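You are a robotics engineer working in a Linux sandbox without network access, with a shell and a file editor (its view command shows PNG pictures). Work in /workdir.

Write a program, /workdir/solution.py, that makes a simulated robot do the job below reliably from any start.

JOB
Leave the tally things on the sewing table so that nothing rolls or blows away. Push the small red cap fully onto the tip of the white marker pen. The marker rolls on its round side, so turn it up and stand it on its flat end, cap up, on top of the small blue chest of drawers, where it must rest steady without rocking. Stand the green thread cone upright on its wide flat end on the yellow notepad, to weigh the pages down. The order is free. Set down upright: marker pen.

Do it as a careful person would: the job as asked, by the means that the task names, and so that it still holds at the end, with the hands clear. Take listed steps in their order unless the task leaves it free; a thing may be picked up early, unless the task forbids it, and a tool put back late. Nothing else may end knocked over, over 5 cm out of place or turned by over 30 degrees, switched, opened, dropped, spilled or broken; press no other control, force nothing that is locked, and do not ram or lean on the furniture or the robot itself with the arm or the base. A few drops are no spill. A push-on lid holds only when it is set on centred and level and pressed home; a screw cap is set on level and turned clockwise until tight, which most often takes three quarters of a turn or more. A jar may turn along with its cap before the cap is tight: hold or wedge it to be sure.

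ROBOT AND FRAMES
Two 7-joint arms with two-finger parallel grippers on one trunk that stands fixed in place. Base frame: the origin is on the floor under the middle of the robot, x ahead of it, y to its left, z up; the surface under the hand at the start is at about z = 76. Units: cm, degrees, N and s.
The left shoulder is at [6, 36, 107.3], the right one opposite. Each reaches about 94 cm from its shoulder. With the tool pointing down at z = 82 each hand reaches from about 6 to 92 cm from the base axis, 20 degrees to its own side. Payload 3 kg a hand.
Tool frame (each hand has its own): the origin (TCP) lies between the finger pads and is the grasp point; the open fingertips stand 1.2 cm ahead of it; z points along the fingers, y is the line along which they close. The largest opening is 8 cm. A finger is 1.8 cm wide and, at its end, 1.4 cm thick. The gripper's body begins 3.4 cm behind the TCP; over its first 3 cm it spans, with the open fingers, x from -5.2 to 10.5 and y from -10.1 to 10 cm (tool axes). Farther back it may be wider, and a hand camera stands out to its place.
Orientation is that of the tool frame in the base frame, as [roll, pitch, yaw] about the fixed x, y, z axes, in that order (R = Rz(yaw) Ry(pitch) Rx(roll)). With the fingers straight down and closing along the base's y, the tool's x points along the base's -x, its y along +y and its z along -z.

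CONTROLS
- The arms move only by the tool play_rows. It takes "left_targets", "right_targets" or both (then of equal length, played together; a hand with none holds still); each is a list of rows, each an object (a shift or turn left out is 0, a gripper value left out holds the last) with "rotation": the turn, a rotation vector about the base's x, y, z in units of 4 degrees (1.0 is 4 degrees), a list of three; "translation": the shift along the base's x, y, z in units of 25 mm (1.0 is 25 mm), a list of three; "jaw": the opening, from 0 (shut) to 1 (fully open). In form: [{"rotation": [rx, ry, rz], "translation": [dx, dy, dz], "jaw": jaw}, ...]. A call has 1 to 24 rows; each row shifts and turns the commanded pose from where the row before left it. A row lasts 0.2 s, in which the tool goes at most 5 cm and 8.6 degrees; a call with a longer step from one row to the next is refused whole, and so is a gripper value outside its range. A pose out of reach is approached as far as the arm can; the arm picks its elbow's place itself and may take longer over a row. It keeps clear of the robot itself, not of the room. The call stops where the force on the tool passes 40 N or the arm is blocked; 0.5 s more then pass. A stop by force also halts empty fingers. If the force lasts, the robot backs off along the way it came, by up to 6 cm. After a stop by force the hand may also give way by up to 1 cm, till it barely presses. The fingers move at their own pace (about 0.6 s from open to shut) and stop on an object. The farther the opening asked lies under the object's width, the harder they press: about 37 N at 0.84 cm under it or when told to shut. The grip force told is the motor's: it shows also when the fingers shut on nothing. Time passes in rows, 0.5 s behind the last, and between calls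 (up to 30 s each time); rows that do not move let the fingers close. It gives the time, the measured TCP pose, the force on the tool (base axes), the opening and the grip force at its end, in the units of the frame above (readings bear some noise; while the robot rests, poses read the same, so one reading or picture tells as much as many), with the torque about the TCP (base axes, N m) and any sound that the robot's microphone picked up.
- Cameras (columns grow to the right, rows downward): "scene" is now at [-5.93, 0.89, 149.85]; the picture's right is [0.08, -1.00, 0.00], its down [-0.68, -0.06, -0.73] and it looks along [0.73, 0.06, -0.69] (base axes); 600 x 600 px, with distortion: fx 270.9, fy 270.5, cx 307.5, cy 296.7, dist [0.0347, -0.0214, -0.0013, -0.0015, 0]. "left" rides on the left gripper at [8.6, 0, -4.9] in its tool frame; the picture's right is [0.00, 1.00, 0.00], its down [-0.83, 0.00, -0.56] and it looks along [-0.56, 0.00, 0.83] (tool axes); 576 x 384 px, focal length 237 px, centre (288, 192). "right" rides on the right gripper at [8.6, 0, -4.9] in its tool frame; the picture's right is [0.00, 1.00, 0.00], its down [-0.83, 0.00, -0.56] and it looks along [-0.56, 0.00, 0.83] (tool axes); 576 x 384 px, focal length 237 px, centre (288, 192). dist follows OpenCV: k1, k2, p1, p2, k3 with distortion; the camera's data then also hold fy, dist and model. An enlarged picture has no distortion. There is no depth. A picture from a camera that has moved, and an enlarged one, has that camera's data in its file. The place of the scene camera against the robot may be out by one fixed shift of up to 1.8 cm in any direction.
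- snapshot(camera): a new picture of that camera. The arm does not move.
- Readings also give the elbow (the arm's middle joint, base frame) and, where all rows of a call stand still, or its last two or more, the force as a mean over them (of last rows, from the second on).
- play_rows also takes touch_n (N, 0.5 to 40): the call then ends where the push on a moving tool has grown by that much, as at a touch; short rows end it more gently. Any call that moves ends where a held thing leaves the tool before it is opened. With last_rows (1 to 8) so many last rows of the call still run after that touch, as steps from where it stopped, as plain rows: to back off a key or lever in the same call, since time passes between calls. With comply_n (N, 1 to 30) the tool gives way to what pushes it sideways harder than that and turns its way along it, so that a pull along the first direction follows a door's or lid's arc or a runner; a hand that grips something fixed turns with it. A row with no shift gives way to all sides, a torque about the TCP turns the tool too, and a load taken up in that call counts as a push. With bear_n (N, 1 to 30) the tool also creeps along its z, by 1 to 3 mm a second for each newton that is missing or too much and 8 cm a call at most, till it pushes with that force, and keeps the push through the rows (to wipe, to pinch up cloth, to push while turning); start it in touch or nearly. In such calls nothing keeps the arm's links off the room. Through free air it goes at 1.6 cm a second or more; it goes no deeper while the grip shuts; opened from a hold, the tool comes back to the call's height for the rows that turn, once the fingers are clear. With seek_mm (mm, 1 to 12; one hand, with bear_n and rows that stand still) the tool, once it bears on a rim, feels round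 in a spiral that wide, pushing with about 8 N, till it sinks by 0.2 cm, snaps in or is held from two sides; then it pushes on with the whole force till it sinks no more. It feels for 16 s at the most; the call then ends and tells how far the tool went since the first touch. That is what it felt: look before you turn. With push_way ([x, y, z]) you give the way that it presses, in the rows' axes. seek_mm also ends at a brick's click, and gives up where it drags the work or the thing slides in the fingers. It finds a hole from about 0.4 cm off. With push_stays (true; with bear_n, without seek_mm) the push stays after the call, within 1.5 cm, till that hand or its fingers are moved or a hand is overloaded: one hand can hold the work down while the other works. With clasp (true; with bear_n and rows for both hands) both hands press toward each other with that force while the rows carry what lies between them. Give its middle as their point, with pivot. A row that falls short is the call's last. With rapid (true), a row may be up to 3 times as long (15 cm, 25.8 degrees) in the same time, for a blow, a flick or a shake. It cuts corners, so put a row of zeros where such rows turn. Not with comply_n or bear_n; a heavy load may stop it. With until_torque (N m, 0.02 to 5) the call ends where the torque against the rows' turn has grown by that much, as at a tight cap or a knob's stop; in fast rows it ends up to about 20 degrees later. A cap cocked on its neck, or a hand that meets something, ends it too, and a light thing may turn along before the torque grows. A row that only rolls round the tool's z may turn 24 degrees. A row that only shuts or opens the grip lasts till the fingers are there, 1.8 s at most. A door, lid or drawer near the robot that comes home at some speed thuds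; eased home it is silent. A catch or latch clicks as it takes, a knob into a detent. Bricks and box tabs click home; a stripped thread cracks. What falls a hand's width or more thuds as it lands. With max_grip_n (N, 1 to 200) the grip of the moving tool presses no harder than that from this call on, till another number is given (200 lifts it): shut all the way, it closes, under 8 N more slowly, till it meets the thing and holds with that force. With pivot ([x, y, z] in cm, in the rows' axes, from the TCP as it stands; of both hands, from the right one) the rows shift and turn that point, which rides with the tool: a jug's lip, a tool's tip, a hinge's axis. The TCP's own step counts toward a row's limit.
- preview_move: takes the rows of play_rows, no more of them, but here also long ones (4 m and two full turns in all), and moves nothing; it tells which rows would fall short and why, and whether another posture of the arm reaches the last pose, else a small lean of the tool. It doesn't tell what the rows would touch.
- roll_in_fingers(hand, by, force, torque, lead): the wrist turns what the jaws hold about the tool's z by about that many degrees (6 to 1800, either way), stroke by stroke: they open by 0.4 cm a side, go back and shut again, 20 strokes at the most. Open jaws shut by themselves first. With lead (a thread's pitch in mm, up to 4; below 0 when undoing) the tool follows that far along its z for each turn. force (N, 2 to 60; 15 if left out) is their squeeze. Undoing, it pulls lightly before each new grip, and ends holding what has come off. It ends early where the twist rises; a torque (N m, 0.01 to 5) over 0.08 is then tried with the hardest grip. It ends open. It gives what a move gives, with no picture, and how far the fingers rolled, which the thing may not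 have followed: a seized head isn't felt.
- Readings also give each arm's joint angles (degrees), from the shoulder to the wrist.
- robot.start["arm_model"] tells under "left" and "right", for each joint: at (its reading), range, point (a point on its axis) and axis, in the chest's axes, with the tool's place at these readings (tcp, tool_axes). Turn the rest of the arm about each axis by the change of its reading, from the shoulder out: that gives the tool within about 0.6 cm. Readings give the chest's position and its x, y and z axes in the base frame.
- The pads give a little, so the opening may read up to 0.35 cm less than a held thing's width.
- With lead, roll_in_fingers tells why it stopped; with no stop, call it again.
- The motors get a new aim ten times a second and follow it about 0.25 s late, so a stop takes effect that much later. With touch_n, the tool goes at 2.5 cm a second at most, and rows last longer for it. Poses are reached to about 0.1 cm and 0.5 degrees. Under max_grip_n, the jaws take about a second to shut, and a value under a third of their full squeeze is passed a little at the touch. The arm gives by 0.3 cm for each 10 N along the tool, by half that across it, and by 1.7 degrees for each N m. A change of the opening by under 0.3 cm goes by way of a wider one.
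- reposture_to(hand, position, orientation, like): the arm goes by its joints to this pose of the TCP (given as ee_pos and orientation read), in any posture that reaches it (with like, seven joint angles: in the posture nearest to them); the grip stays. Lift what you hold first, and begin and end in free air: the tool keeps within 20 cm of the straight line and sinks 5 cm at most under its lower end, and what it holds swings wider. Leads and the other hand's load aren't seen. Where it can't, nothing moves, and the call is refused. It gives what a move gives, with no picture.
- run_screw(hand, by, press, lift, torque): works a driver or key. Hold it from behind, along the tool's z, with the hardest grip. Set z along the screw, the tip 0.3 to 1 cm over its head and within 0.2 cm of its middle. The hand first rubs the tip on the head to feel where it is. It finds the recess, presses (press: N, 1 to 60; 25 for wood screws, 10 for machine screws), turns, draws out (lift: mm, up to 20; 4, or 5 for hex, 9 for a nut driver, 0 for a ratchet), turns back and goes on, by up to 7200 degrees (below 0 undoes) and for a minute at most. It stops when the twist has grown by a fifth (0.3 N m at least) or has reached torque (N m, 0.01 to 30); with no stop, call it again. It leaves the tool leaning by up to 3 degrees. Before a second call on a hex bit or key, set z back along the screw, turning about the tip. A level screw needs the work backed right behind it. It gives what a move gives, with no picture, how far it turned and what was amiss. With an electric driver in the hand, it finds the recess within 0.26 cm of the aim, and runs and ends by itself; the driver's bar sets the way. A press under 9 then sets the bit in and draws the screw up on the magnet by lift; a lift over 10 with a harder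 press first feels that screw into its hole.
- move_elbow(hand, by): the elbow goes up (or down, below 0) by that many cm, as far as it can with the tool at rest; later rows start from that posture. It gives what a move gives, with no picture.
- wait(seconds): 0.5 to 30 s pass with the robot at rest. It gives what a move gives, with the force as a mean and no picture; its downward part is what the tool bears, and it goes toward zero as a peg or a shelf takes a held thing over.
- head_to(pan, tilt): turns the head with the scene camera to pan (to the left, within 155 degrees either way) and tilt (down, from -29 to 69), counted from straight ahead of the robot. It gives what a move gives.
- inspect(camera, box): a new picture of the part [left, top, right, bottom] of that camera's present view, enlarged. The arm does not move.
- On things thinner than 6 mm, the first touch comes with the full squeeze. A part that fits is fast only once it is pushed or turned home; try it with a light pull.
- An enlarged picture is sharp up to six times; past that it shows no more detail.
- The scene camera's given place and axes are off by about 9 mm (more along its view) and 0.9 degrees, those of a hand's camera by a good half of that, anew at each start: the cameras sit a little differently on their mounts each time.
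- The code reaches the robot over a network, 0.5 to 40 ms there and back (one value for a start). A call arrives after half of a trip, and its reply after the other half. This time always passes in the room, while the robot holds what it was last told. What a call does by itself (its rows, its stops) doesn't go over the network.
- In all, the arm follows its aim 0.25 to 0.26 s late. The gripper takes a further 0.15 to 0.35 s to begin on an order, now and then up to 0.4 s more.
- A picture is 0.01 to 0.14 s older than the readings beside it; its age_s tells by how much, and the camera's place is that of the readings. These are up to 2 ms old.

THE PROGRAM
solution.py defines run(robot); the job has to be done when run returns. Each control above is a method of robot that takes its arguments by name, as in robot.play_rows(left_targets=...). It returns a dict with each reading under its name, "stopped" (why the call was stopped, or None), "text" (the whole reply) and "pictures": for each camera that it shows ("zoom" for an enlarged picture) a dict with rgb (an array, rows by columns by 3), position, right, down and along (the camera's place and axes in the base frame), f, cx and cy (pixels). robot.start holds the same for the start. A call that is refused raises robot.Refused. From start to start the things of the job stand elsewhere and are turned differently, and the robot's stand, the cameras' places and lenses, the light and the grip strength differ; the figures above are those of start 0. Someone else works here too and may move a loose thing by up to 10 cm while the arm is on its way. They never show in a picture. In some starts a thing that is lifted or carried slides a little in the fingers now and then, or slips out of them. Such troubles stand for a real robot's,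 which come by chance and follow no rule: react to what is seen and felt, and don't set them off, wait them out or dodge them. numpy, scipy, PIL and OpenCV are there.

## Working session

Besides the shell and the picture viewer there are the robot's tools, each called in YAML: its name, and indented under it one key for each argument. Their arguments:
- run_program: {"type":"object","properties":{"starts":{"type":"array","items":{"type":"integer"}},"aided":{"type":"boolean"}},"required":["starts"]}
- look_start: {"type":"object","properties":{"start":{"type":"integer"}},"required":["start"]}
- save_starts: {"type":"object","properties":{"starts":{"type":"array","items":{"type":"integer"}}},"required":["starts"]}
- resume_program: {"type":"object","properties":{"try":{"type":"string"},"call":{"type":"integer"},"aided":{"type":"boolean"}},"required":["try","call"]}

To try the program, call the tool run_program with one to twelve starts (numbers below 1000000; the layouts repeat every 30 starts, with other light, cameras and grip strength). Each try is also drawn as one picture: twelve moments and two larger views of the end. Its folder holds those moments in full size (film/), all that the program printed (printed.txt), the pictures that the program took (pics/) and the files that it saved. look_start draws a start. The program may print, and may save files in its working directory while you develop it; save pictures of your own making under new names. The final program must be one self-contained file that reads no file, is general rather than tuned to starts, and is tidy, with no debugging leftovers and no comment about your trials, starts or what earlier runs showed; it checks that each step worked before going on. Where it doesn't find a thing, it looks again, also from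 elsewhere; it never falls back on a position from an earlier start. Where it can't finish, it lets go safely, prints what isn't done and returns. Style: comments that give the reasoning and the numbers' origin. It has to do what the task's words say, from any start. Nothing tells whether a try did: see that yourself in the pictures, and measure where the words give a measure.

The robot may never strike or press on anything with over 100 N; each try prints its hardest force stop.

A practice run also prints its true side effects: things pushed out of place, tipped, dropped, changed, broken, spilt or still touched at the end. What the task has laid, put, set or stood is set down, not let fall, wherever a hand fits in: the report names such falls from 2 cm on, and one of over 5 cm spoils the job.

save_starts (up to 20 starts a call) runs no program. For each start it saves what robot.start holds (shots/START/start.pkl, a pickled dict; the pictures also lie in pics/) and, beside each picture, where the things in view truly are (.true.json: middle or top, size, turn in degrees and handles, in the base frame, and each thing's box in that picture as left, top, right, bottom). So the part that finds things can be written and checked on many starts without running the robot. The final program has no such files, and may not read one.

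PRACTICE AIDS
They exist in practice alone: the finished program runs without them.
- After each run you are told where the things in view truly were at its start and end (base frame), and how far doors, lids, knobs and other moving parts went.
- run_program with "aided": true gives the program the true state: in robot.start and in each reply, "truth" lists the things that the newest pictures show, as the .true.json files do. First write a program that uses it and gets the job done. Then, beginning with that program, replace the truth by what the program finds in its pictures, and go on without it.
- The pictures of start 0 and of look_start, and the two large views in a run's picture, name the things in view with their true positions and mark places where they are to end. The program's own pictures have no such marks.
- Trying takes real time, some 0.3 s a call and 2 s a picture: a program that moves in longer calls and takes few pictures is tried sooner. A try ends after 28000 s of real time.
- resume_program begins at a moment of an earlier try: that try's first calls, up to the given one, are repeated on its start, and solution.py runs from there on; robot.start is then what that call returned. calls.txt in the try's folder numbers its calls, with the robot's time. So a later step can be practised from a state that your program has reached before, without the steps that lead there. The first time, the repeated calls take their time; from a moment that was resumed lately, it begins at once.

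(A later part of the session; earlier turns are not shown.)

```bash
cd /workdir && wc -l src/*.py && cat src/a_head.py src/b_vision.py
```

```text
  159 src/a_head.py
  276 src/b_vision.py
  268 src/c_motion.py
  280 src/d_room.py
  354 src/e_job.py
 1337 total
"""Cap the marker, stand it on the chest of drawers, and stand the green cone on the notepad.

One hand stands the marker on the chest and then pushes the cap onto it from above, so the job
also works where only one arm reaches that side of the table.  Things are found by fitting their
outlines to the pictures; every move is first played on a model of the arm and checked against a
model of the table.  Units: cm, degrees, N.  A pose is a 4 x 4 matrix in the base frame.
"""
import contextlib
import itertools

import cv2
import numpy as np
from scipy.ndimage import map_coordinates
from scipy.optimize import least_squares
from scipy.spatial.transform import Rotation

TABLE_Z, FULL_OPENING = 76.0, 8.0   # given with the robot
TABLE_WIDTH = 80.0                  # this and all sizes below are measured in the cameras' pictures
CHEST_SIZE = (16.0, 18.0, 12.2)     # the drawers pull out along the first of these
PAD_SIZE = (21.0, 27.5, 0.8)        # the yellow page, without its red binding
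BARREL_TOP, NECK_TOP = 8.77, 11.27  # marker: heights of the two steps over its flat end
UP = np.array([0.0, 0.0, 1.0])


class Setback(Exception):
    """A step went wrong in a way that a fresh look and another try may mend."""


class NoWay(Setback):
    """None of the wished poses can be reached without touching something."""


# ---------------------------------------------------------------- geometry

def unit(v):
    return np.asarray(v, float) / np.linalg.norm(v)


def level(heading):
    """The horizontal unit vector of a heading."""
    return np.array([np.cos(np.radians(heading)), np.sin(np.radians(heading)), 0.0])


def heading_of(v):
    return float(np.degrees(np.arctan2(v[1], v[0])))


def angle_between(a, b):
    return float(np.degrees(np.arccos(np.clip(unit(a) @ unit(b), -1, 1))))


def make_pose(position=(0, 0, 0), turn=(0, 0, 0)):
    """The pose at a position, turned by a rotation vector."""
    pose = np.eye(4)
    pose[:3, :3] = Rotation.from_rotvec(turn, degrees=True).as_matrix()
    pose[:3, 3] = position
    return pose


def shifted(pose, by):
    return make_pose(by) @ pose


def turned(pose, turn, about):
    return make_pose(about, turn) @ make_pose(-np.asarray(about)) @ pose


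def swung(pose, direction, about):
    """A pose turned by the least angle that brings its z into a direction."""
    return turned(pose, Rotation.align_vectors(direction, pose[:3, 2])[0].as_rotvec(degrees=True), about)


def apply(pose, points):
    return np.asarray(points, float) @ pose[:3, :3].T + pose[:3, 3]


def stands(pose):
    return pose[2, 2] > 0.9


def tool_pose(position, heading, tilt):
    """Fingers down and camera behind, then tilted so that the fingers point towards the heading."""
    down = make_pose(turn=(0, 180 - tilt, 0))
    return make_pose(position, heading * UP) @ down


def backed_off(tool, distance):
    return tool @ make_pose(-distance * UP)


def loose(width):
    """The opening that leaves 1.3 cm on each side of a thing."""
    return min(width + 2.6, FULL_OPENING)


# ---------------------------------------------------------------- the things' shapes

def lathe(*profile):
    """Points round a convex turned part, from its (height, radius) pairs."""
    a = np.linspace(0, 2 * np.pi, 40, endpoint=False)
    return np.vstack([np.c_[r * np.cos(a), r * np.sin(a), np.full_like(a, z)] for z, r in profile])


def cuboid(size, foot=(0, 0, 0)):
    corners = itertools.product((-0.5, 0.5), (-0.5, 0.5), (0, 1))
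    return np.array(list(corners)) * size + foot


class Shape:
    """A thing in its own frame: the origin under its foot, z upwards when it stands.

    Only its coloured parts are listed, as convex solids or as faces of four corners, since white
    and grey do not show against the table.
    A grip is the TCP's height on the axis, the tool's tilt from it, and a price for that choice.
    """

    def __init__(self, name, colour, parts, match, length=0.0, radius=0.0, slant=0.0, top_grips=(), side_grips=()):
        self.name, self.colour, self.parts = name, colour, parts
        self.top_grips, self.side_grips = top_grips, side_grips
        self.match = match          # the least overlap with a picture that counts as seeing it
        self.length, self.radius = length, radius
        self.slant = slant          # how far the axis dips when the thing lies on its side
        points = np.vstack(parts)
        self.low, self.high = points.min(0), points.max(0)
        self.middle = UP * (self.low + self.high) / 2
        self.reach = np.linalg.norm(points - self.middle, axis=1).max()

    def grips(self, pose):
        return stands(pose) and self.top_grips or self.side_grips

    def resting(self, floor, heading, lying):
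        """The pose on a level floor, with the coloured middle over the base frame's origin."""
        pose = make_pose(turn=heading * UP)
        if lying:
            pose = pose @ make_pose(turn=(0, 90 + self.slant, 0))
        x, y, _ = apply(pose, self.middle)
        return shifted(pose, (-x, -y, floor + (self.radius if lying else 0.0)))


# Grips tilted below zero come from the side with the camera towards the top, as a lying thing
# needs.  The cone is held just under the end of its winding, where the palm clears its tube.
MARKER = Shape("marker", "red",
               [lathe((BARREL_TOP, 0.56), (10.75, 0.56), (11.33, 0.29)),
                lathe((11.33, 0.19), (11.92, 0.19), (12.2, 0.02))],
               match=0.75, length=12.2, radius=0.9, side_grips=((6.2, -78, 0), (6.2, -88, 5), (6.2, -68, 25)))
CAP = Shape("cap", "red",
            [lathe((0, 0.9), (4.49, 0.9), (4.75, 0.7)), cuboid((0.44, 0.32, 3.5), (1.02, 0, 0.82))],
            match=0.78, length=4.75, radius=0.9,
            top_grips=((3.5, 20, 0), (3.5, 32, 3), (3.6, 45, 10), (3.5, 5, 10), (3.4, -20, 20), (3.3, -40, 25)),
            side_grips=((2.9, -80, 0), (2.9, -62, 5)))
PEN = Shape("capped marker", "red", [part + BARREL_TOP * UP for part in CAP.parts],
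            match=0.78, length=BARREL_TOP + CAP.length, radius=0.9, side_grips=MARKER.side_grips)
CONE = Shape("cone", "green", [lathe((0.4, 2.95), (1.2, 3.38), (10.3, 2.43))],
             match=0.65, length=12.0, radius=3.4, slant=6.0,
             top_grips=((9.0, 10, 0), (9.0, 28, 3), (9.0, 45, 10)), side_grips=((8.0, -80, 0),))
# The chest is blue on its top, back and flanks; the drawers on its +x side are grey.
CHEST = Shape("chest", "blue", [cuboid(CHEST_SIZE)[corners] for corners in
                                ([1, 3, 5, 7], [0, 1, 2, 3], [0, 1, 4, 5], [2, 3, 6, 7])], match=0.7)
PAD = Shape("pad", "yellow", [cuboid(PAD_SIZE)], match=0.6)
# ---------------------------------------------------------------- pictures

class Camera:
    """What is learnt about one camera: its colour cast and how it sits on its mount."""

    def __init__(self, picture):
        # The brighter half of any wide view is table, wall and robot, all of them neutral grey.
        pixels = picture["rgb"].reshape(-1, 3).astype(float)
        bright = pixels[(pixels.min(1) > np.median(pixels.min(1))) & (pixels.max(1) < 250)]
        self.gain = np.median(bright.mean(1, keepdims=True) / bright, axis=0)
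        self.mount = np.zeros(6)    # shift and turn from the reported pose, in the camera's axes
        self.landmark = None        # the thing from which that was found


class View:
    """A picture without distortion and colour cast, and the camera that took it.

    What lies behind the given balls (the arms) counts as unseen.
    """

    def __init__(self, picture, camera, balls=()):
        self.camera, self.f = camera, picture["f"]
        self.centre = np.array([picture["cx"], picture["cy"]]) - 0.5    # to whole-pixel indices
        rgb = np.ascontiguousarray(picture["rgb"])
        if "dist" in picture:
            matrix = np.array([[self.f, 0, self.centre[0]], [0, self.f, self.centre[1]], [0, 0, 1]])
            rgb = cv2.undistort(rgb, matrix, np.asarray(picture["dist"], float))
        self.rgb = cv2.GaussianBlur(rgb * camera.gain, (0, 0), 0.8)
        self.size = np.array(rgb.shape[1::-1])
        self.reported = np.eye(4)
        self.reported[:3] = np.transpose([picture[k] for k in ("right", "down", "along", "position")])
        self.masks = {}
        self.clear = np.ones(rgb.shape[:2], np.uint8)
        for ball in balls:
            (u, v), depth = self.project(ball[:3])
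            if depth > ball[3] + 1:
                cv2.circle(self.clear, (round(u), round(v)), round(self.f * (ball[3] + 0.2) / depth), 0, -1)

    def pose(self):
        return self.reported @ make_pose(self.camera.mount[:3], self.camera.mount[3:])

    def project(self, points):
        """Pixels and depths of points; what lies behind the lens lands far outside the picture."""
        pose = self.pose()
        local = (np.asarray(points, float) - pose[:3, 3]) @ pose[:3, :3]
        depth = np.maximum(local[..., 2], 0.5)
        return self.centre + self.f * local[..., :2] / depth[..., None], depth

    def shows(self, pixels):
        return np.all((pixels >= 0) & (pixels <= self.size - 1), axis=-1)

    def at_height(self, pixel, z):
        """Where a pixel's ray meets a level, or None if it does not."""
        pose = self.pose()
        ray = pose[:3, :3] @ np.append((pixel - self.centre) / self.f, 1)
        along = (z - pose[2, 3]) / ray[2]
        return pose[:3, 3] + along * ray if along > 0 else None

    def mask(self, colour):
        """Colours are told by ratios of the channels, which shade leaves alone.

        The limits lie about midway between a thing under glare and its nearest look-alike: the
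        brown door and the stain for red and yellow, the floor and the vivid crate for blue.
        """
        if colour not in self.masks:
            r, g, b = np.moveaxis(self.rgb, 2, 0)
            if colour == "red":
                mask = (r - g > 0.12 * (r + g) + 3) & (b > g - 0.07 * r) & (r - b > 0.6 * (r - g))
            elif colour == "green":
                mask = (g - r > 0.1 * (g + r) + 2) & (g - b > 0.3 * (g - r))
            elif colour == "yellow":
                mask = (g - b > 0.08 * (g + b) + 4) & (abs(r - g) < 0.45 * (g - b))
            else:
                mask = (b - r > 0.035 * (b + r) + 4) & (b < 2.6 * r) & (g - r > 0.25 * (b - r))
            kernel = np.ones((3, 3), np.uint8)
            mask = cv2.morphologyEx(mask.astype(np.uint8), cv2.MORPH_CLOSE, kernel)
            self.masks[colour] = cv2.morphologyEx(mask, cv2.MORPH_OPEN, kernel)
        return self.masks[colour]

    def blobs(self, colour):
        """Centre and area of each patch of a colour, the largest first."""
        _, _, stats, centres = cv2.connectedComponentsWithStats(self.mask(colour))
        return sorted(zip(centres[1:], stats[1:, cv2.CC_STAT_AREA]), key=lambda blob: -blob[1])[:15]

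    def hulls(self, shape, pose):
        """The outline of each part of a thing, as a convex polygon of pixels."""
        lens, along = self.reported[:3, 3], self.reported[:3, 2]
        for part in shape.parts:
            points = apply(pose, part)
            middle = points.mean(0)
            if len(part) == 4 and (lens - middle) @ (middle - apply(pose, shape.middle)) < 0:
                continue    # a face that is turned away
            # What reaches behind the lens is cut off 1.5 cm before it.
            depths = (points - lens) @ along - 1.5
            ahead, behind = depths > 0, depths <= 0
            shares = depths[ahead, None] / (depths[ahead, None] - depths[behind])
            cuts = points[ahead, None] + shares[..., None] * (points[behind] - points[ahead, None])
            if ahead.any():
                pixels = self.project(np.vstack([points[ahead], cuts.reshape(-1, 3)]))[0]
                yield pixels[cv2.convexHull(pixels.astype(np.float32), returnPoints=False)[:, 0]]

    def drawn(self, shape, pose):
        mask = np.zeros(self.rgb.shape[:2], np.uint8)
        for hull in self.hulls(shape, pose):
            cv2.fillConvexPoly(mask, np.rint(hull * 16).astype(np.int32), 1, shift=4)
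        return mask

    def share_seen(self, shape, pose):
        """How much of a thing's outline lies in the picture and clear of the arms."""
        whole = sum(cv2.contourArea(hull.astype(np.float32)) for hull in self.hulls(shape, pose))
        return (self.drawn(shape, pose) & self.clear).sum() / max(whole, 1)

    def patch(self, shape, pose, slack):
        """The patches of a thing's colour that come within some cm of its outline at a pose, and
        how many cm outside that outline each pixel lies."""
        distance = np.linalg.norm(apply(pose, shape.middle) - self.reported[:3, 3])
        away = cv2.distanceTransform(1 - self.drawn(shape, pose), cv2.DIST_L2, 3) * (distance / self.f)
        _, labels = cv2.connectedComponents(self.mask(shape.colour))
        touched = np.unique(labels[away <= slack])
        return np.isin(labels, touched[touched > 0]).astype(np.uint8), away

    def overlap(self, shape, pose, expected=False):
        """Intersection over union of a thing's outline and the patch under it: 1 is a match.

        For a thing that is expected there only a band round it counts, since its patch may run
        on into something of the same colour behind it.
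        """
        patch, away = self.patch(shape, pose, 0)
        if len(shape.parts) == 1 and patch.any():       # convex: a notch is something in front of it
            cv2.fillConvexPoly(patch, cv2.convexHull(cv2.findNonZero(patch)), 1)
        counted = (self.clear > 0) & (away < (0.12 * shape.reach if expected else np.inf))
        drawn, patch = (away == 0)[counted], patch[counted] > 0
        return (drawn & patch).sum() / max((drawn | patch).sum(), 1)

    def edge(self, shape, pose, slack):
        """Up to 160 points of the patch's edge near a thing, each at the steepest change of colour.

        A threshold alone would misplace the edge by a pixel against light or dark ground, which
        matters where distance is judged from width.
        """
        patch, away = self.patch(shape, pose, slack)
        contours, _ = cv2.findContours(patch, cv2.RETR_EXTERNAL, cv2.CHAIN_APPROX_NONE)
        if not contours:
            return np.zeros((0, 2))
        points = np.vstack([c[:, 0] for c in contours])
        points = points[np.all((points > 3) & (points < self.size - 4), axis=1)]
        points = points[((self.clear > 0) & (away < slack + 0.4 * shape.reach))[points[:, 1], points[:, 0]]]
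        points = points[::len(points) // 160 + 1]
        slope_v, slope_u = np.gradient(cv2.GaussianBlur(patch.astype(float), (0, 0), 2))
        normals = np.c_[slope_u[points[:, 1], points[:, 0]], slope_v[points[:, 1], points[:, 0]]]
        normals /= np.linalg.norm(normals, axis=1, keepdims=True) + 1e-9
        steps = np.arange(-4, 4.1, 0.5)
        line = points[:, None] + steps[:, None] * normals[:, None]
        colours = np.stack([map_coordinates(self.rgb[..., c], (line[..., 1], line[..., 0]), order=1,
                                            mode="nearest") for c in range(3)], axis=-1)
        change = np.linalg.norm(np.gradient(colours, axis=1), axis=-1)
        weight = np.maximum(change - 0.6 * change.max(1, keepdims=True), 1e-9)
        return points + normals * (weight @ steps / weight.sum(1))[:, None]

    def misses(self, shape, pose, points):
        """How many pixels each point lies outside a thing's outline."""
        distances = [np.full(len(points), 1000.0)]
        for hull in self.hulls(shape, pose):
            sides = np.roll(hull, -1, axis=0) - hull
            normals = sides[:, ::-1] * (1, -1) / (np.linalg.norm(sides, axis=1, keepdims=True) + 1e-9)
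            distances.append((points @ normals.T - (hull * normals).sum(1)).max(1))
        return np.min(distances, axis=0)


# How far a fit may change a pose: shift along x, y, z; turn about x, y, z; spin about its own axis.
ON_SURFACE = (5, 5, 0, 0, 0, 60, 0)
ROLLING = (5, 5, 0, 0, 0, 60, 90)
# In the fingers z is the thing's axis and y the line of closing.  Closing shifts it a little;
# after that it can mainly slide along itself or swivel between the flat pads.
JUST_GRIPPED = (0.3, 0.3, 0.3, 0, 0, 0, 30)
CARRIED = (0.05, 0.03, 0.5, 0, 4, 0, 10)
MOUNT_SPREAD = (0.35, 0.35, 0.35, 0.35, 0.35, 0.35)     # the stated 5 mm and 0.5 degrees, per axis


def fit(shape, pose, views, freedom, slack=0.5, frame=None, calibrate=False):
    """The pose near a guess whose outline suits the views best.

    The freedom counts in a frame, if none is given in the base's axes at the thing's middle.
    With calibrate, the mount of the camera that took the views is fitted along with it.
    """
    edges = [view.edge(shape, pose, slack) for view in views]
    if min(len(edge) for edge in edges) < 12:
        return pose
    free = np.flatnonzero(freedom)
    spread = np.r_[np.take(freedom, free), MOUNT_SPREAD if calibrate else ()]
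    if frame is None:
        frame = make_pose(apply(pose, shape.middle))
    in_frame = np.linalg.inv(frame) @ pose

    def changed(x):
        change = np.zeros(7)
        change[free] = x[:len(free)]
        if calibrate:
            views[0].camera.mount = x[len(free):].copy()
        return frame @ make_pose(change[:3], change[3:6]) @ in_frame @ make_pose(turn=change[6] * UP)

    def residuals(x, tolerance):
        candidate = changed(x * spread)
        miss = np.concatenate([v.misses(shape, candidate, e) for v, e in zip(views, edges)])
        # Edges made by whatever hides part of the thing are outliers: the Cauchy loss drops them.
        return np.r_[np.sign(miss) * tolerance * np.sqrt(np.log1p((miss / tolerance) ** 2)), 2 * x]

    x = np.zeros(len(spread))
    for tolerance in (12.0, 3.0, 1.0):
        x = least_squares(residuals, x, args=(tolerance,), ftol=1e-4, max_nfev=25).x
    return changed(x * spread)


def freedom_at_rest(shape, pose):
    return ROLLING if shape in (CAP, PEN) and not stands(pose) else ON_SURFACE


def resting_poses(shape, view, pixel, floor):
    """The ways in which a thing may stand or lie on a floor and show at a pixel."""
    clipped = shape in (CAP, PEN)
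    headings = range(0, 360, 90) if clipped else (0,) if shape.radius else range(0, 360, 30)
    poses = [shape.resting(floor, heading, False) for heading in headings]
    if shape.radius:
        spins = (-60, 60) if clipped else (0,)      # a lying cap rolls until its clip is down
        poses += [shape.resting(floor, heading, True) @ make_pose(turn=spin * UP)
                  for heading in range(0, 360, 30) for spin in spins]
    for pose in poses:
        place = view.at_height(pixel, apply(pose, shape.middle)[2])
        if place is not None:
            yield shifted(pose, place * (1, 1, 0))


def centred(shape, pose, view, pixel):
    """A pose moved on its level so that the centre of its outline falls on a pixel."""
    moments, z = cv2.moments(view.drawn(shape, pose)), apply(pose, shape.middle)[2]
    centre = np.array([moments["m10"], moments["m01"]]) / max(moments["m00"], 1)
    wanted, got = view.at_height(pixel, z), view.at_height(centre, z)
    return pose if wanted is None or got is None else shifted(pose, wanted - got)


def find_table(views, weights):
    """The table's frame: origin in the middle of its near edge, x into the table.

    The views are laid flat on the table's level, bright counting for the table and dark (the
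    floor) against it; a pattern of the near edge and both sides is then slid and turned over that.
    """
    half = 150
    xs = np.arange(-half, half + 1.0)
    grid = np.stack([*np.meshgrid(xs, xs), np.full((len(xs), len(xs)), TABLE_Z)], axis=-1)
    evidence = np.zeros(grid.shape[:2], np.float32)
    for view, weight in zip(views, weights):
        pixels, depth = view.project(grid)
        u, v = np.moveaxis(np.clip(np.rint(pixels), 0, view.size - 1).astype(int), -1, 0)
        seen = view.shows(pixels) & (depth > 5) & (view.clear[v, u] > 0)
        light = view.rgb.min(2)[v, u]
        if seen.any():
            white = np.percentile(light[seen], 90)
            evidence += weight * seen * np.clip((light / white - 0.47) * 8, -1, 1)
    band, depth, side = 4, 50, int(TABLE_WIDTH / 2)
    pattern = -np.ones((2 * (side + band), depth + band), np.float32)
    pattern[band:-band, band:] = 1
    pattern[2 * band:-2 * band, 2 * band:] = 0
    origin = np.array([band - 0.5, band + side - 0.5])

    def match(yaw):
        matrix = cv2.getRotationMatrix2D((half, half), yaw, 1)
        scores = cv2.matchTemplate(cv2.warpAffine(evidence, matrix, evidence.shape), pattern, cv2.TM_CCORR)
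        scores[:, :half] = scores[:, half + 90:] = 0    # the near edge is ahead and within reach
        _, score, _, corner = cv2.minMaxLoc(scores)
        return score, yaw, np.array(corner) + origin - half

    rough = max(match(yaw) for yaw in range(-100, 101, 2))[1]
    _, yaw, place = max(match(yaw) for yaw in rough + np.arange(-2, 2.1, 0.5))
    return make_pose(turn=yaw * UP) @ make_pose((*place, TABLE_Z))
```

```bash
cd /workdir && cat src/c_motion.py
```

```text
# ---------------------------------------------------------------- the arms

# The hand and wrist as balls in the tool frame: x, y, z, radius.
HAND_BALLS = ([(0, y, z, 2.4) for y in (-8, -4, 0, 4, 8) for z in (-6, -10)]
              + [(-3.2, 0, -6.8, 2.4), (4.8, 0, -7.5, 2.4), (8.7, 0, -6.6, 2.4), (0, -7, -14, 2.5),
                 (0, 7, -14, 2.5), (0, 0, -15, 4.6), (0, 0, -20, 5), (0, 0, -25, 5.5)])
LOAD_BALLS = 5
CAMERA_PLACE = (8.6, 0, -4.9)


def tool_balls(opening, load=None, grip=None):
    """The hand with its fingers at an opening, and with a thing held at a pose in the tool frame."""
    balls = HAND_BALLS + [(0, side * (opening / 2 + out), z, radius) for side in (-1, 1)
                          for out, z, radius in ((0.7, 0.3, 0.9), (1.0, -1.2, 1.1), (1.2, -2.8, 1.3))]
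    if load:
        heights = np.linspace(0.6 * load.radius, load.length - load.radius, LOAD_BALLS)
        balls = balls + [(*apply(grip, height * UP), load.radius) for height in heights]
    return np.array(balls, float)


def placed(poses, balls):
    """Balls carried by each of many poses."""
    centres = balls[:, :3] @ poses[:, :3, :3].swapaxes(1, 2) + poses[:, None, :3, 3]
    return np.concatenate([centres, np.broadcast_to(balls[:, 3:], (*centres.shape[:2], 1))], axis=2)


def differences(starts, goals):
    """Shifts and turns (in radians) that lead from many poses to their goals."""
    turns = Rotation.from_matrix(goals[:, :3, :3] @ starts[:, :3, :3].swapaxes(1, 2))
    return goals[:, :3, 3] - starts[:, :3, 3], turns.as_rotvec()


class Arm:
    """One arm: its controls, its latest readings, what it holds, and a model of its joints."""

    def __init__(self, robot, side):
        self.robot, self.side = robot, side
        self.outwards = 1 if side == "left" else -1
        self.load = self.grip = None    # the thing held, and its pose in the tool frame
        self.lost_at = None             # where the hand was when a thing last slipped out
        self.heard = []
        self.read(robot.start)

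        model = robot.start["arm_model"][side]
        trunk = np.array(robot.start["chest position"])
        self.points, self.axes = model["point"] + trunk, np.array([unit(a) for a in model["axis"]])
        self.zero, self.limits = np.array(model["at"]), np.transpose(model["range"]).astype(float)
        self.limits[0, 3] = 30      # at 27 degrees the elbow is straight and the arm loses its way
        self.tool = np.eye(4)
        self.tool[:3] = np.transpose([*model["tool_axes"], model["tcp"] + trunk])
        self.twists = np.zeros((7, 4, 4))
        for twist, axis, point in zip(self.twists, self.axes, self.points):
            twist[:3] = np.cross(axis, [*np.eye(3), -point]).T
        self.shoulder = self.points[0]

        # The forearm is a tube up from the wrist, with a plate on the side of the robot's middle.
        elbow, wrist = self.points[3:5]
        along = self.axes[4] * np.sign(self.axes[4] @ (elbow - wrist))
        plate = -7.5 * self.outwards * self.axes[5]
        self.elbow_ball = np.array([(*elbow, 9.0)])
        self.forearm_balls = np.array([(*(wrist + d * along), 6.0) for d in (0, 8, 16, 24, 32)]
                                      + [(*(wrist + d * along + plate), 5.5) for d in (0, 8, 16)])

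    def links(self, joints):
        """For many sets of joint angles: how far each link has moved, and then the tool's pose."""
        angles = np.radians(joints - self.zero)[:, :, None, None]
        turns = np.eye(4) + np.sin(angles) * self.twists + (1 - np.cos(angles)) * (self.twists @ self.twists)
        links = list(itertools.accumulate(turns.swapaxes(0, 1), np.matmul))
        return np.stack(links + [links[-1] @ self.tool], axis=1)

    def balls(self, joints, on_tool):
        links = self.links(joints)
        return np.concatenate([placed(links[:, 3], self.elbow_ball), placed(links[:, 4], self.forearm_balls),
                               placed(links[:, 7], on_tool)], axis=1)

    def solve(self, joints, goals, rounds):
        """Joint angles for many goals, and which were reached.

        Damped least squares with 30 cm counting as one radian picks the elbow as the robot does.
        """
        for remaining in range(rounds, -1, -1):
            links = self.links(joints)
            shifts, turns = differences(links[:, 7], goals)
            errors = np.c_[shifts / 30, turns]
            if not remaining:
                return joints, np.linalg.norm(errors, axis=1) < 0.005
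            axes = np.einsum("nkij,kj->nki", links[:, :7, :3, :3], self.axes)
            points = np.einsum("nkij,kj->nki", links[:, :7, :3, :3], self.points) + links[:, :7, :3, 3]
            rates = np.concatenate([np.cross(axes, links[:, 7:, :3, 3] - points) / 30, axes], axis=2)
            damped = rates.swapaxes(1, 2) @ rates + 1e-3 * np.eye(6)
            steps = np.degrees(rates @ np.linalg.solve(damped, errors[..., None]))[..., 0]
            steps /= np.maximum(1, abs(steps).max(1, keepdims=True) / 20)
            joints = np.clip(joints + steps, *self.limits)

    def read(self, reply):
        self.pose = make_pose(reply[f"{self.side}_ee_pos"])
        self.pose[:3, :3] = Rotation.from_euler("xyz", reply[f"{self.side}_orientation"], degrees=True).as_matrix()
        self.joints = np.array(reply[f"{self.side}_joint angles"], float)
        self.opening = reply[f"{self.side}_opening"]
        self.stopped = reply["stopped"]
        self.heard += [line for line in reply["text"].splitlines() if line.startswith("heard")]

    def play(self, rows, **options):
        self.read(self.robot.play_rows(**{f"{self.side}_targets": rows}, **options))
        if self.load and self.opening < self.load.radius:
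            lost, self.load, self.lost_at = self.load, None, self.pose[:3, 3]
            raise Setback(f"the {lost.name} slipped out of the fingers")

    def set_opening(self, opening):
        if abs(opening - self.opening) > 0.3:
            self.play([{"jaw": opening / FULL_OPENING}])

    def slide(self, goal, pace, **options):
        """A straight move at some cm a row (and twice that in degrees); says if it was stopped."""
        shift, turn = (d[0] for d in differences(self.pose[None], goal[None]))
        turn = np.degrees(turn)
        count = int(max(np.linalg.norm(shift) / pace, np.linalg.norm(turn) / max(2 * pace, 1))) + 1
        row = {"translation": (shift / count / 2.5).tolist(), "rotation": (turn / count / 4).tolist()}
        for done in range(0, count, 24):
            self.play([row] * min(24, count - done), **options)
            if self.stopped:
                return True
        return False

    def move(self, goal, pace=4.0):
        """A move through free air.

        With a load it goes by touch, and so at a crawl: what slips out then falls straight down,
        and what only slides down pushes nothing away (the pad gives at about 3 N).
        """
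        if self.feel(goal, min(pace, 2.0), 2.5) if self.load else self.slide(goal, pace):
            raise Setback(f"the {self.side} arm was stopped: {self.stopped}")
        if np.linalg.norm(self.pose[:3, 3] - goal[:3, 3]) > 1 or angle_between(self.pose[:3, 0], goal[:3, 0]) > 4:
            raise Setback(f"the {self.side} arm fell short of its goal")

    def feel(self, goal, pace, force):
        """A move that ends at a touch; says if there was one.  It overshoots by about one row."""
        return self.slide(goal, pace, touch_n=force)


# ---------------------------------------------------------------- planning

def block(pose, low, high, margin):
    """An obstacle: a box between two corners in a pose's frame, padded all round."""
    return np.linalg.inv(pose @ make_pose(np.add(low, high) / 2)), np.subtract(high, low) / 2, margin


def rod(start, end, radius):
    along = end - start
    return block(swung(make_pose(start), along, start), (0, 0, 0), np.linalg.norm(along) * UP, radius)


class Rehearsal:
    """Prices postures and straight moves of an arm, many at a time; infinity rules one out.

    One unit is a step of 3 cm in free air.  Coming within 4 cm of an obstacle or 15 degrees of a
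    joint's end costs extra, since neither the model nor the things' places are exact.  A load is
    best kept low and away from the table's edges, in case it slips.
    """

    def __init__(self, arm, blocks, table, opening, load=None, grip=None):
        self.arm, self.on_tool, self.loaded = arm, tool_balls(opening, load, grip), load is not None
        self.to_table = np.linalg.inv(table)
        frames, self.halves, self.margins = (np.array(column) for column in zip(*blocks))
        self.axes, self.origins = frames[:, :3, :3].reshape(-1, 3).T, frames[:, :3, 3]
        # An arm that is too close to something already may still move away from it.
        self.least = np.minimum(self.gaps(arm.balls(arm.joints[None], self.on_tool))[0] - 0.1, 0)

    def distances(self, points):
        local = (points @ self.axes).reshape(*points.shape[:-1], -1, 3) + self.origins
        outside = np.maximum(abs(local) - self.halves, 0)
        return np.sqrt(np.einsum("...i,...i", outside, outside)) - self.margins

    def gaps(self, balls):
        gaps = self.distances(balls[..., :3]) - balls[..., 3:]
        if self.loaded:     # a load goes by touch, and needs less room
            gaps[:, -LOAD_BALLS:] = np.maximum(gaps[:, -LOAD_BALLS:], 2.5 * gaps[:, -LOAD_BALLS:])
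        return gaps.min(1)

    def strain(self, joints):
        balls = self.arm.balls(joints, self.on_tool)
        gaps = self.gaps(balls)
        leeway = np.minimum(joints - self.arm.limits[0], self.arm.limits[1] - joints)
        cost = 8 * (np.maximum(1 - gaps / 4, 0) ** 2).sum(1) + 5 * (np.maximum(1 - leeway / 15, 0) ** 2).sum(1)
        if self.loaded:
            x, y, height = apply(self.to_table, balls[:, -LOAD_BALLS:, :3].mean(1)).T
            cost += 0.3 * height + 2 * np.maximum(10 - np.minimum(x, TABLE_WIDTH / 2 - abs(y)), 0)
        return np.where((gaps > self.least).all(1) & (leeway > 0).all(1), cost, np.inf)

    def sweep(self, joints, goals, costs):
        """The joint angles after straight moves, and the costs so far with theirs added."""
        joints, costs = joints.copy(), np.array(costs, float)
        starts = self.arm.links(joints)[:, 7]
        shifts, turns = differences(starts, goals)
        counts = np.maximum(np.linalg.norm(shifts, axis=1) / 3, np.linalg.norm(turns, axis=1) / 0.12) // 1 + 1
        for step in itertools.count(1):
            going = np.flatnonzero((counts >= step) & np.isfinite(costs))
            if not len(going):
                return joints, costs
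            share, aims = step / counts[going, None], starts[going]
            aims[:, :3, 3] += share * shifts[going]
            aims[:, :3, :3] = Rotation.from_rotvec(share * turns[going]).as_matrix() @ aims[:, :3, :3]
            after, reached = self.arm.solve(joints[going], aims, 2)
            travel = np.maximum(1, abs(after - joints[going]).max(1) / 10) ** 2
            costs[going] += np.where(reached, travel + self.strain(after), np.inf)
            joints[going] = after

    def follow(self, joints, paths, costs):
        """The costs so far with those of some straight moves, one after the other, added."""
        for goals in paths.swapaxes(0, 1):
            joints, costs = self.sweep(joints, goals, costs)
        return costs


def screen(far, near, options, costs):
    """Prices options without the way there.  An option is a pose in free air, judged by the far
    rehearsal, and the straight moves that follow it, judged by the near one."""
    joints, reached = far.arm.solve(np.tile(far.arm.joints, (len(options), 1)), options[:, 0], 30)
    costs = costs + np.where(reached, far.strain(joints), np.inf)
    return near.follow(joints, options[:, 1:], costs + abs(joints - far.arm.joints).max(1) / 10)


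def plan(far, near, options, costs, random):
    """The index of the best option and the poses that lead to its first, or None.

    A tree of straight moves grows from the arm's posture through random poses, which lie above
    and between the start, the goals and the free air before the robot.
    """
    arm = far.arm
    rough = screen(far, near, options, costs)
    chosen = [index for index in np.argsort(rough)[:10] if np.isfinite(rough[index])]
    if not chosen:
        return None
    tree = fresh = [(0.0, arm.joints, [])]
    best = (np.inf, None)
    for depth in range(7):
        pairs = list(itertools.product(fresh, chosen))
        if pairs:
            index = np.array([index for _, index in pairs])
            joints, totals = far.sweep(np.array([node[1] for node, _ in pairs]), options[index, 0],
                                       costs[index] + [node[0] for node, _ in pairs])
            totals = near.follow(joints, options[index, 1:], totals)
            (_, _, route), winner = pairs[totals.argmin()]
            if totals.min() < best[0]:
                best = (totals.min(), (winner, route + [options[winner, 0]]))
        if best[0] < rough.min() + 15 + 40 * depth:
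            break
        parents = [tree[k] for k in random.integers(len(tree), size=60)]
        stops = np.array([waypoint(arm, options[random.choice(chosen), 0], random) for _ in parents])
        joints, totals = far.sweep(np.array([node[1] for node in parents]), stops, [node[0] for node in parents])
        fresh = [(totals[k], joints[k], parents[k][2] + [stops[k]])
                 for k in np.argsort(totals)[:25] if np.isfinite(totals[k])]
        tree = tree + fresh
    return best[1]


def waypoint(arm, goal, random):
    """A random pose.  Its place, height and turn are drawn apart, so that a way can rise first."""
    easy = tool_pose(arm.shoulder + (35, 0, 0), 0, 0)
    poses = np.array([arm.pose, goal, easy])
    across, rising, turning = random.dirichlet((0.5, 0.5, 0.1 if arm.load else 0.25), 3)
    scatter = random.uniform(0, 1.3)
    stop = make_pose((*(across @ poses[:, :2, 3] + random.normal(0, 7 * scatter, 2)),
                      rising @ poses[:, 2, 3] + random.uniform(0, 20 * scatter)))
    stop[:3, :3] = Rotation.from_matrix(poses[:, :3, :3]).mean(turning).as_matrix()
    return turned(stop, scatter * random.normal(0, (8, 8, 20)), stop[:3, 3])
```

```bash
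cd /workdir && cat src/d_room.py
```

```text
# ---------------------------------------------------------------- what is where

# The table and what is fixed to it, in its frame: two corners of a box, and a padding that
# includes 1.5 cm for the error of that frame.
FIXTURES = (((0, -90, -10), (150, 90, 0), 0.0),             # top, widened over the trolley beside it
            ((15, -4, 0), (15, -4, 53), 2.5),               # thread stand: pole and crossbar,
            ((5, -4, 50), (25, -4, 50), 2.5),
            ((5.5, -6.5, 7), (10.5, -1.5, 7), 3.2),         # the empty disc and its pin,
            ((8, -4, 7), (8, -4, 15), 2.0),
            ((20, -6, 7), (24, -2, 16), 4.0),               # the disc with the red cone
            ((35, 15.5, 16), (38.5, 23.5, 24.5), 1.5),      # handwheel
            ((38, 13, 0), (90, 28, 30), 1.5))               # sewing machine
RED_CONE = ((22, -4, 10), (22, -4, 13), (22, -4, 16))
HANDLES = ((-10.5, -3.5, 1), (10.5, 3.5, 8.5), 0.3)    # of the chest; on both sides, to be safe
WORK_AREA = ((0, -40, 0), (60, 40, 12.5), 1.0)      # kept clear of while a thing is unaccounted for
FLOORS = (TABLE_Z, TABLE_Z + PAD_SIZE[2], TABLE_Z + CHEST_SIZE[2])
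SURVEY_SPOTS = ((12, 22), (12, -22), (32, -22), (30, 20), (10, 0), (50, -20), (30, 35), (45, 0))


class Room:
    """What is known of the table and the loose things on it, and the ways to learn more."""

    def __init__(self, robot):
        self.robot = robot
        self.arms = [Arm(robot, "left"), Arm(robot, "right")]
        self.random = np.random.default_rng(0)
        pictures = robot.start["pictures"]
        self.cameras = {name: Camera(pictures[name]) for name in ("left", "right", "scene")}
        # The head's camera counts half, as its place is twice as uncertain.
        self.table = find_table([self.view(name, pictures[name]) for name in self.cameras], (1, 1, 0.5))
        self.things = [CHEST, PAD, CONE, CAP, MARKER]   # each is sought before what may be taken for it
        self.poses = {}         # of those that are found and not held
        self.given_up = set()   # those that a whole search did not find
        self.restlessness = 0   # a random price on each choice, so that a mistake is not repeated

    def missing(self):
        held = [arm.load for arm in self.arms]
        return [shape for shape in self.things if shape not in (*self.poses, *held, *self.given_up)]

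    def middle(self, shape):
        return apply(self.poses[shape], shape.middle)

    def inset(self, point, support):
        """How far a point lies within the edges of the chest's or the pad's top."""
        return (support.high - abs(apply(np.linalg.inv(self.poses[support]), point)))[:2].min()

    def floor_under(self, shape, pose):
        """The height of what would carry a thing at a pose; None beside the table."""
        point = apply(pose, shape.length / 2 * UP)
        for support in (CHEST, PAD):
            if shape.radius and support in self.poses and self.inset(point, support) > 0:
                return TABLE_Z + support.high[2]
        x, y, _ = apply(np.linalg.inv(self.table), point)
        return TABLE_Z if -3 < x < 70 and abs(y) < TABLE_WIDTH / 2 + 3 else None

    # ---- moving about

    def blocks(self, arm, touching=None):
        """All that an arm has to keep clear of."""
        blocks = [block(self.table, *fixture) for fixture in FIXTURES + (WORK_AREA,) * bool(self.missing())]
        for shape, pose in self.poses.items():
            if not shape.radius:
                blocks.append(block(pose, shape.low, shape.high, 0.3 * (shape is CHEST)))
            elif shape is not touching:
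                blocks.append(rod(*apply(pose, np.outer((0.5 * shape.radius, shape.length - 0.7 * shape.radius), UP)),
                                  shape.radius + 0.3))
        if CHEST in self.poses:
            blocks.append(block(self.poses[CHEST], *HANDLES))
        other = self.arms[arm is self.arms[0]]
        elbow, wrist = other.balls(other.joints[None], tool_balls(0))[0, :2, :3]
        return blocks + [rod(other.shoulder, elbow, 10), rod(elbow, wrist, 13), rod(wrist, other.pose[:3, 3], 12),
                         rod(arm.shoulder, arm.shoulder - 40 * UP, 10)]

    def rehearsals(self, arm, opening, load=None, grip=None, touching=None):
        """One for the way there, and one for the last moves, which are meant to touch something."""
        return (Rehearsal(arm, self.blocks(arm), self.table, opening, load, grip),
                Rehearsal(arm, self.blocks(arm, touching), self.table, opening))

    def go(self, arm, options, costs, touching=None):
        """Takes the arm to the first pose of the best option, and gives that option's index."""
        opening = loose(arm.opening) if arm.load else arm.opening
        found = plan(*self.rehearsals(arm, opening, arm.load, arm.grip, touching), np.array(options),
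                     costs + self.random.uniform(0, self.restlessness, len(options)), self.random)
        if found is None:
            raise NoWay(f"the {arm.side} arm finds no free way")
        for pose in found[1]:
            arm.move(pose)
        return found[0]

    def withdraw(self, arm):
        """Takes an empty hand straight up or back, out from among the things, and opens it."""
        rise = max(TABLE_Z + 17 - arm.pose[2, 3], 5)
        ways = np.array([[shifted(arm.pose, rise * UP)], [backed_off(arm.pose, 8)], [shifted(arm.pose, 5 * UP)]])
        rehearsal = self.rehearsals(arm, arm.opening)[0]
        free = np.isfinite(rehearsal.follow(np.tile(arm.joints, (3, 1)), ways, np.zeros(3)))
        arm.feel(ways[free.argmax() if free.any() else -1, 0], 2.0, 8)
        arm.set_opening(FULL_OPENING)

    def park(self, arm):
        """Out of the other arm's way and well over the things, with the table in the camera's view."""
        places = np.array(list(itertools.product((32, 24, 40), (40, 30, 52, 64), (110, 104, 118))))
        options = [[tool_pose(place * (1, arm.outwards, 1), 0, 10)] for place in places]
        self.go(arm, options, np.linalg.norm(places - places[0], axis=1))

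    def look(self, arm, point, distance, swing=0, tilt=15):
        """Points the fingers at a point, as near to a wished view as the arm and the room allow."""
        ways = np.array(list(itertools.product(range(-80, 81, 20), range(0, 61, 15), (0, 5, 12))))
        bearing = heading_of(point - arm.shoulder)
        tools = np.array([backed_off(tool_pose(point, bearing + s, t), distance + more) for s, t, more in ways])
        lenses = np.array([apply(tool, CAMERA_PLACE) for tool in tools])
        lines = point + np.linspace(0.3, 1, 15)[:, None] * (lenses[:, None] - point)
        hidden = (self.rehearsals(arm, 0)[0].distances(lines) < 0).any(1).sum(1)
        self.go(arm, tools[:, None], abs(ways - (swing, tilt, 0)) @ (0.8, 0.8, 3) + 50 * hidden)

    def red_backdrop(self, shape, tools, poses):
        """A price for each view from a tool pose in which a red thing would be lost against the red cone."""
        lenses = np.array([apply(tool, CAMERA_PLACE) for tool in tools])
        rays = np.array([unit(apply(pose, shape.middle) - lens) for pose, lens in zip(poses, lenses)])
        to_cone = apply(self.table, RED_CONE)[:, None] - lenses
        along = np.maximum((to_cone * rays).sum(2, keepdims=True), 0)
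        aside = np.linalg.norm(to_cone - along * rays, axis=2).min(0)
        return 40 * (shape.colour == "red") * (aside < 6)

    def nearest_arm(self, *points):
        """The empty-handed arm with the shortest reach to some points."""
        return min((arm for arm in self.arms if not arm.load),
                   key=lambda arm: np.linalg.norm(np.array(points) - arm.shoulder, axis=1).max())

    # ---- seeing

    def view(self, name, picture, with_load=True):
        """A picture in which the arms, and mostly what they hold, count as hiding the rest."""
        balls = []
        for arm in self.arms:
            on_tool = tool_balls(arm.opening, arm.load if with_load else None, arm.grip)
            balls += [*placed(arm.pose[None], on_tool)[0], *arm.balls(arm.joints[None], on_tool[:0])[0]]
        return View(picture, self.cameras[name], balls)

    def snapshot(self, name, with_load=True):
        return self.view(name, self.robot.snapshot(camera=name)["pictures"][name], with_load)

    def close_up(self, name, wide, shape, pose, with_load=True):
        """An enlargement, up to the six times that stay sharp, of a thing and 1 cm around it."""
        pixel, depth = wide.project(apply(pose, shape.middle))
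        share = max(2 * wide.f * (shape.reach + 1) / depth / wide.size.min(), 1 / 6)
        if share > 0.7:
            return wide
        half = share * wide.size / 2
        centre = np.clip(pixel, half, wide.size - half)
        box = np.rint([*(centre - half), *(centre + half)]).astype(int).tolist()
        return self.view(name, self.robot.inspect(camera=name, box=box)["pictures"]["zoom"], with_load)

    def guesses(self, shape, wide, pixel, area):
        """Poses of a thing at rest that would roughly explain a patch of its colour."""
        poses = [centred(shape, pose, wide, pixel) for floor in FLOORS
                 for pose in resting_poses(shape, wide, pixel, floor)
                 if self.floor_under(shape, pose) == floor and 0.3 < area / (wide.drawn(shape, pose).sum() + 1) < 2.5]
        return [pose for pose in poses if wide.overlap(shape, pose) > 0.3]

    def candidates(self, shape, wide):
        """Lists of poses to try for a thing: where it was, then one list for each unclaimed patch."""
        if shape in self.poses and wide.overlap(shape, self.poses[shape], expected=True) > 0.15:
            yield [self.poses[shape]]
        claims = [wide.drawn(other, pose) for other, pose in self.poses.items()
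                  if other is not shape and other.colour == shape.colour]
        for pixel, area in wide.blobs(shape.colour):
            if not any(claim[round(pixel[1]), round(pixel[0])] for claim in claims):
                yield self.guesses(shape, wide, pixel, area)

    def sight(self, shape, name, wide):
        """Measures a thing in a camera's present view; gives the picture that showed it, or None."""
        known, best, found = self.poses.get(shape), shape.match, None
        for guesses in filter(None, self.candidates(shape, wide)):
            view = self.close_up(name, wide, shape, guesses[0])
            for guess in sorted(guesses, key=lambda pose: -view.overlap(shape, pose))[:7]:
                pose = fit(shape, guess, [view], freedom_at_rest(shape, guess))
                # A part of the outline confirms a thing where it was, but does not place it anew.
                stayed = guess is known and np.linalg.norm(pose[:3, 3] - known[:3, 3]) < 1.5
                overlap = view.overlap(shape, pose, stayed) + 0.015 * stayed
                if overlap > best and (stayed or view.share_seen(shape, pose) > 0.6):
                    best, found, self.poses[shape] = overlap, view, pose
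                if best > 0.97:
                    break
            if best > 0.88:
                break
        return found

    def search(self, name):
        """Seeks all missing things in a camera's present view."""
        if self.missing():
            wide = self.snapshot(name)
            for shape in self.missing():
                self.sight(shape, name, wide)

    def find(self, *needed):
        """Seeks what is missing: with the hands as they stand, under where a thing was last held,
        from one place after another, and at last with the head's camera."""
        self.given_up -= set(needed)
        for arm in self.arms:
            self.search(arm.side)
        points = [arm.lost_at * (1, 1, 0) + FLOORS[1] * UP for arm in self.arms if arm.lost_at is not None]
        for point in points + [apply(self.table, (*spot, 3)) for spot in SURVEY_SPOTS]:
            if self.missing():
                arm = self.nearest_arm(point)
                with contextlib.suppress(NoWay):
                    self.look(arm, point, 28, swing=self.random.choice((-20, 0, 20)))
                self.search(arm.side)
        if self.missing():
            near = apply(self.table, (20, 0, 0)) - self.robot.start["pictures"]["scene"]["position"]
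            self.robot.head_to(pan=heading_of(near), tilt=angle_between(near, near * (1, 1, 0)))
            self.search("scene")
        self.given_up |= set(self.missing())
        for shape in self.given_up.intersection(needed):
            raise Setback(f"cannot find the {shape.name}")

    def expect(self, shape, name, wide):
        view = self.sight(shape, name, wide)
        if view is None:
            if shape.radius:    # the chest and the pad cannot have gone far, and stay obstacles
                del self.poses[shape]
            raise Setback(f"the {shape.name} is not where it was")
        return view

    def examine(self, arm, shape, closer=0, **way):
        """Takes a look at a thing from a distance at which all of it is in the picture."""
        self.look(arm, self.middle(shape), 1.5 * shape.reach + 9 - closer, **way)
        return self.expect(shape, arm.side, self.snapshot(arm.side))

    def calibrate(self, arm, shape):
        """Finds how a hand's camera really sits, from one thing seen from four sides and distances."""
        camera = self.cameras[arm.side]
        if camera.landmark in (shape, CAP):     # the small, sharp cap gives the best result
            return
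        views = [self.examine(arm, shape, closer, swing=swing, tilt=tilt)
                 for closer, swing, tilt in ((-3, -40, 15), (0, 0, 45), (-3, 40, 15), (4, 0, 0))]
        pose = self.poses[shape]
        pose = fit(shape, pose, views, freedom_at_rest(shape, pose), slack=1, calibrate=True)
        if min(view.overlap(shape, pose, expected=True) for view in views) < shape.match + 0.1:
            camera.mount = np.zeros(6)
            raise Setback(f"the views of the {shape.name} disagree")
        self.poses[shape], camera.landmark = pose, shape

    def confirm(self, arm, shape, tolerance=1.5):
        """Measures a thing again, and any small one near the hand that looks out of place."""
        before = dict(self.poses)
        wide = self.snapshot(arm.side)
        self.expect(shape, arm.side, wide)
        for other, pose in before.items():
            near = other is not shape and other.radius and np.linalg.norm(pose[:3, 3] - arm.pose[:3, 3]) < 22
            if near and wide.share_seen(other, pose) > 0.7 and wide.overlap(other, pose, expected=True) < 0.4:
                self.sight(other, arm.side, wide)
            shift = np.linalg.norm(apply(pose, other.middle) - self.middle(other))
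            if shift > (tolerance if other is shape else 1.5) or angle_between(pose[:3, 2], self.poses[other][:3, 2]) > 10:
                raise Setback(f"the {other.name} has moved")

    def measure_load(self, arm, freedom=CARRIED):
        """Finds how the held thing sits in the fingers; if not as it did, tries slides and swivels."""
        shape, pose = arm.load, arm.pose @ arm.grip
        foot, axis = arm.grip[:3, 3], arm.grip[:3, 2]
        pads = arm.pose @ make_pose(foot - (foot @ axis) * axis, (0, heading_of(axis[::-2]), 0))
        wide = self.snapshot(arm.side, False)
        slid = [pads @ make_pose(turn=(0, swivel, 0)) @ make_pose(slide * UP) @ np.linalg.inv(pads) @ pose
                for slide in np.arange(-3, 2.1, 0.5) for swivel in range(-40, 41, 8)]
        best, found = shape.match, None
        for attempt in range(3):
            if attempt == 1:
                slid.sort(key=lambda guess: wide.overlap(shape, guess, expected=True))
            guess = slid.pop() if attempt else pose
            view = self.close_up(arm.side, wide, shape, guess, False)
            guess = fit(shape, guess, [view], freedom, frame=pads)
            overlap = view.overlap(shape, guess, expected=True) - 0.03 * (attempt > 0)
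            if overlap > best:
                best, found = overlap, guess
            if best > 0.87:
                break
        if found is None:
            raise Setback(f"cannot see how the {shape.name} sits in the fingers")
        arm.grip = np.linalg.inv(arm.pose) @ found
```

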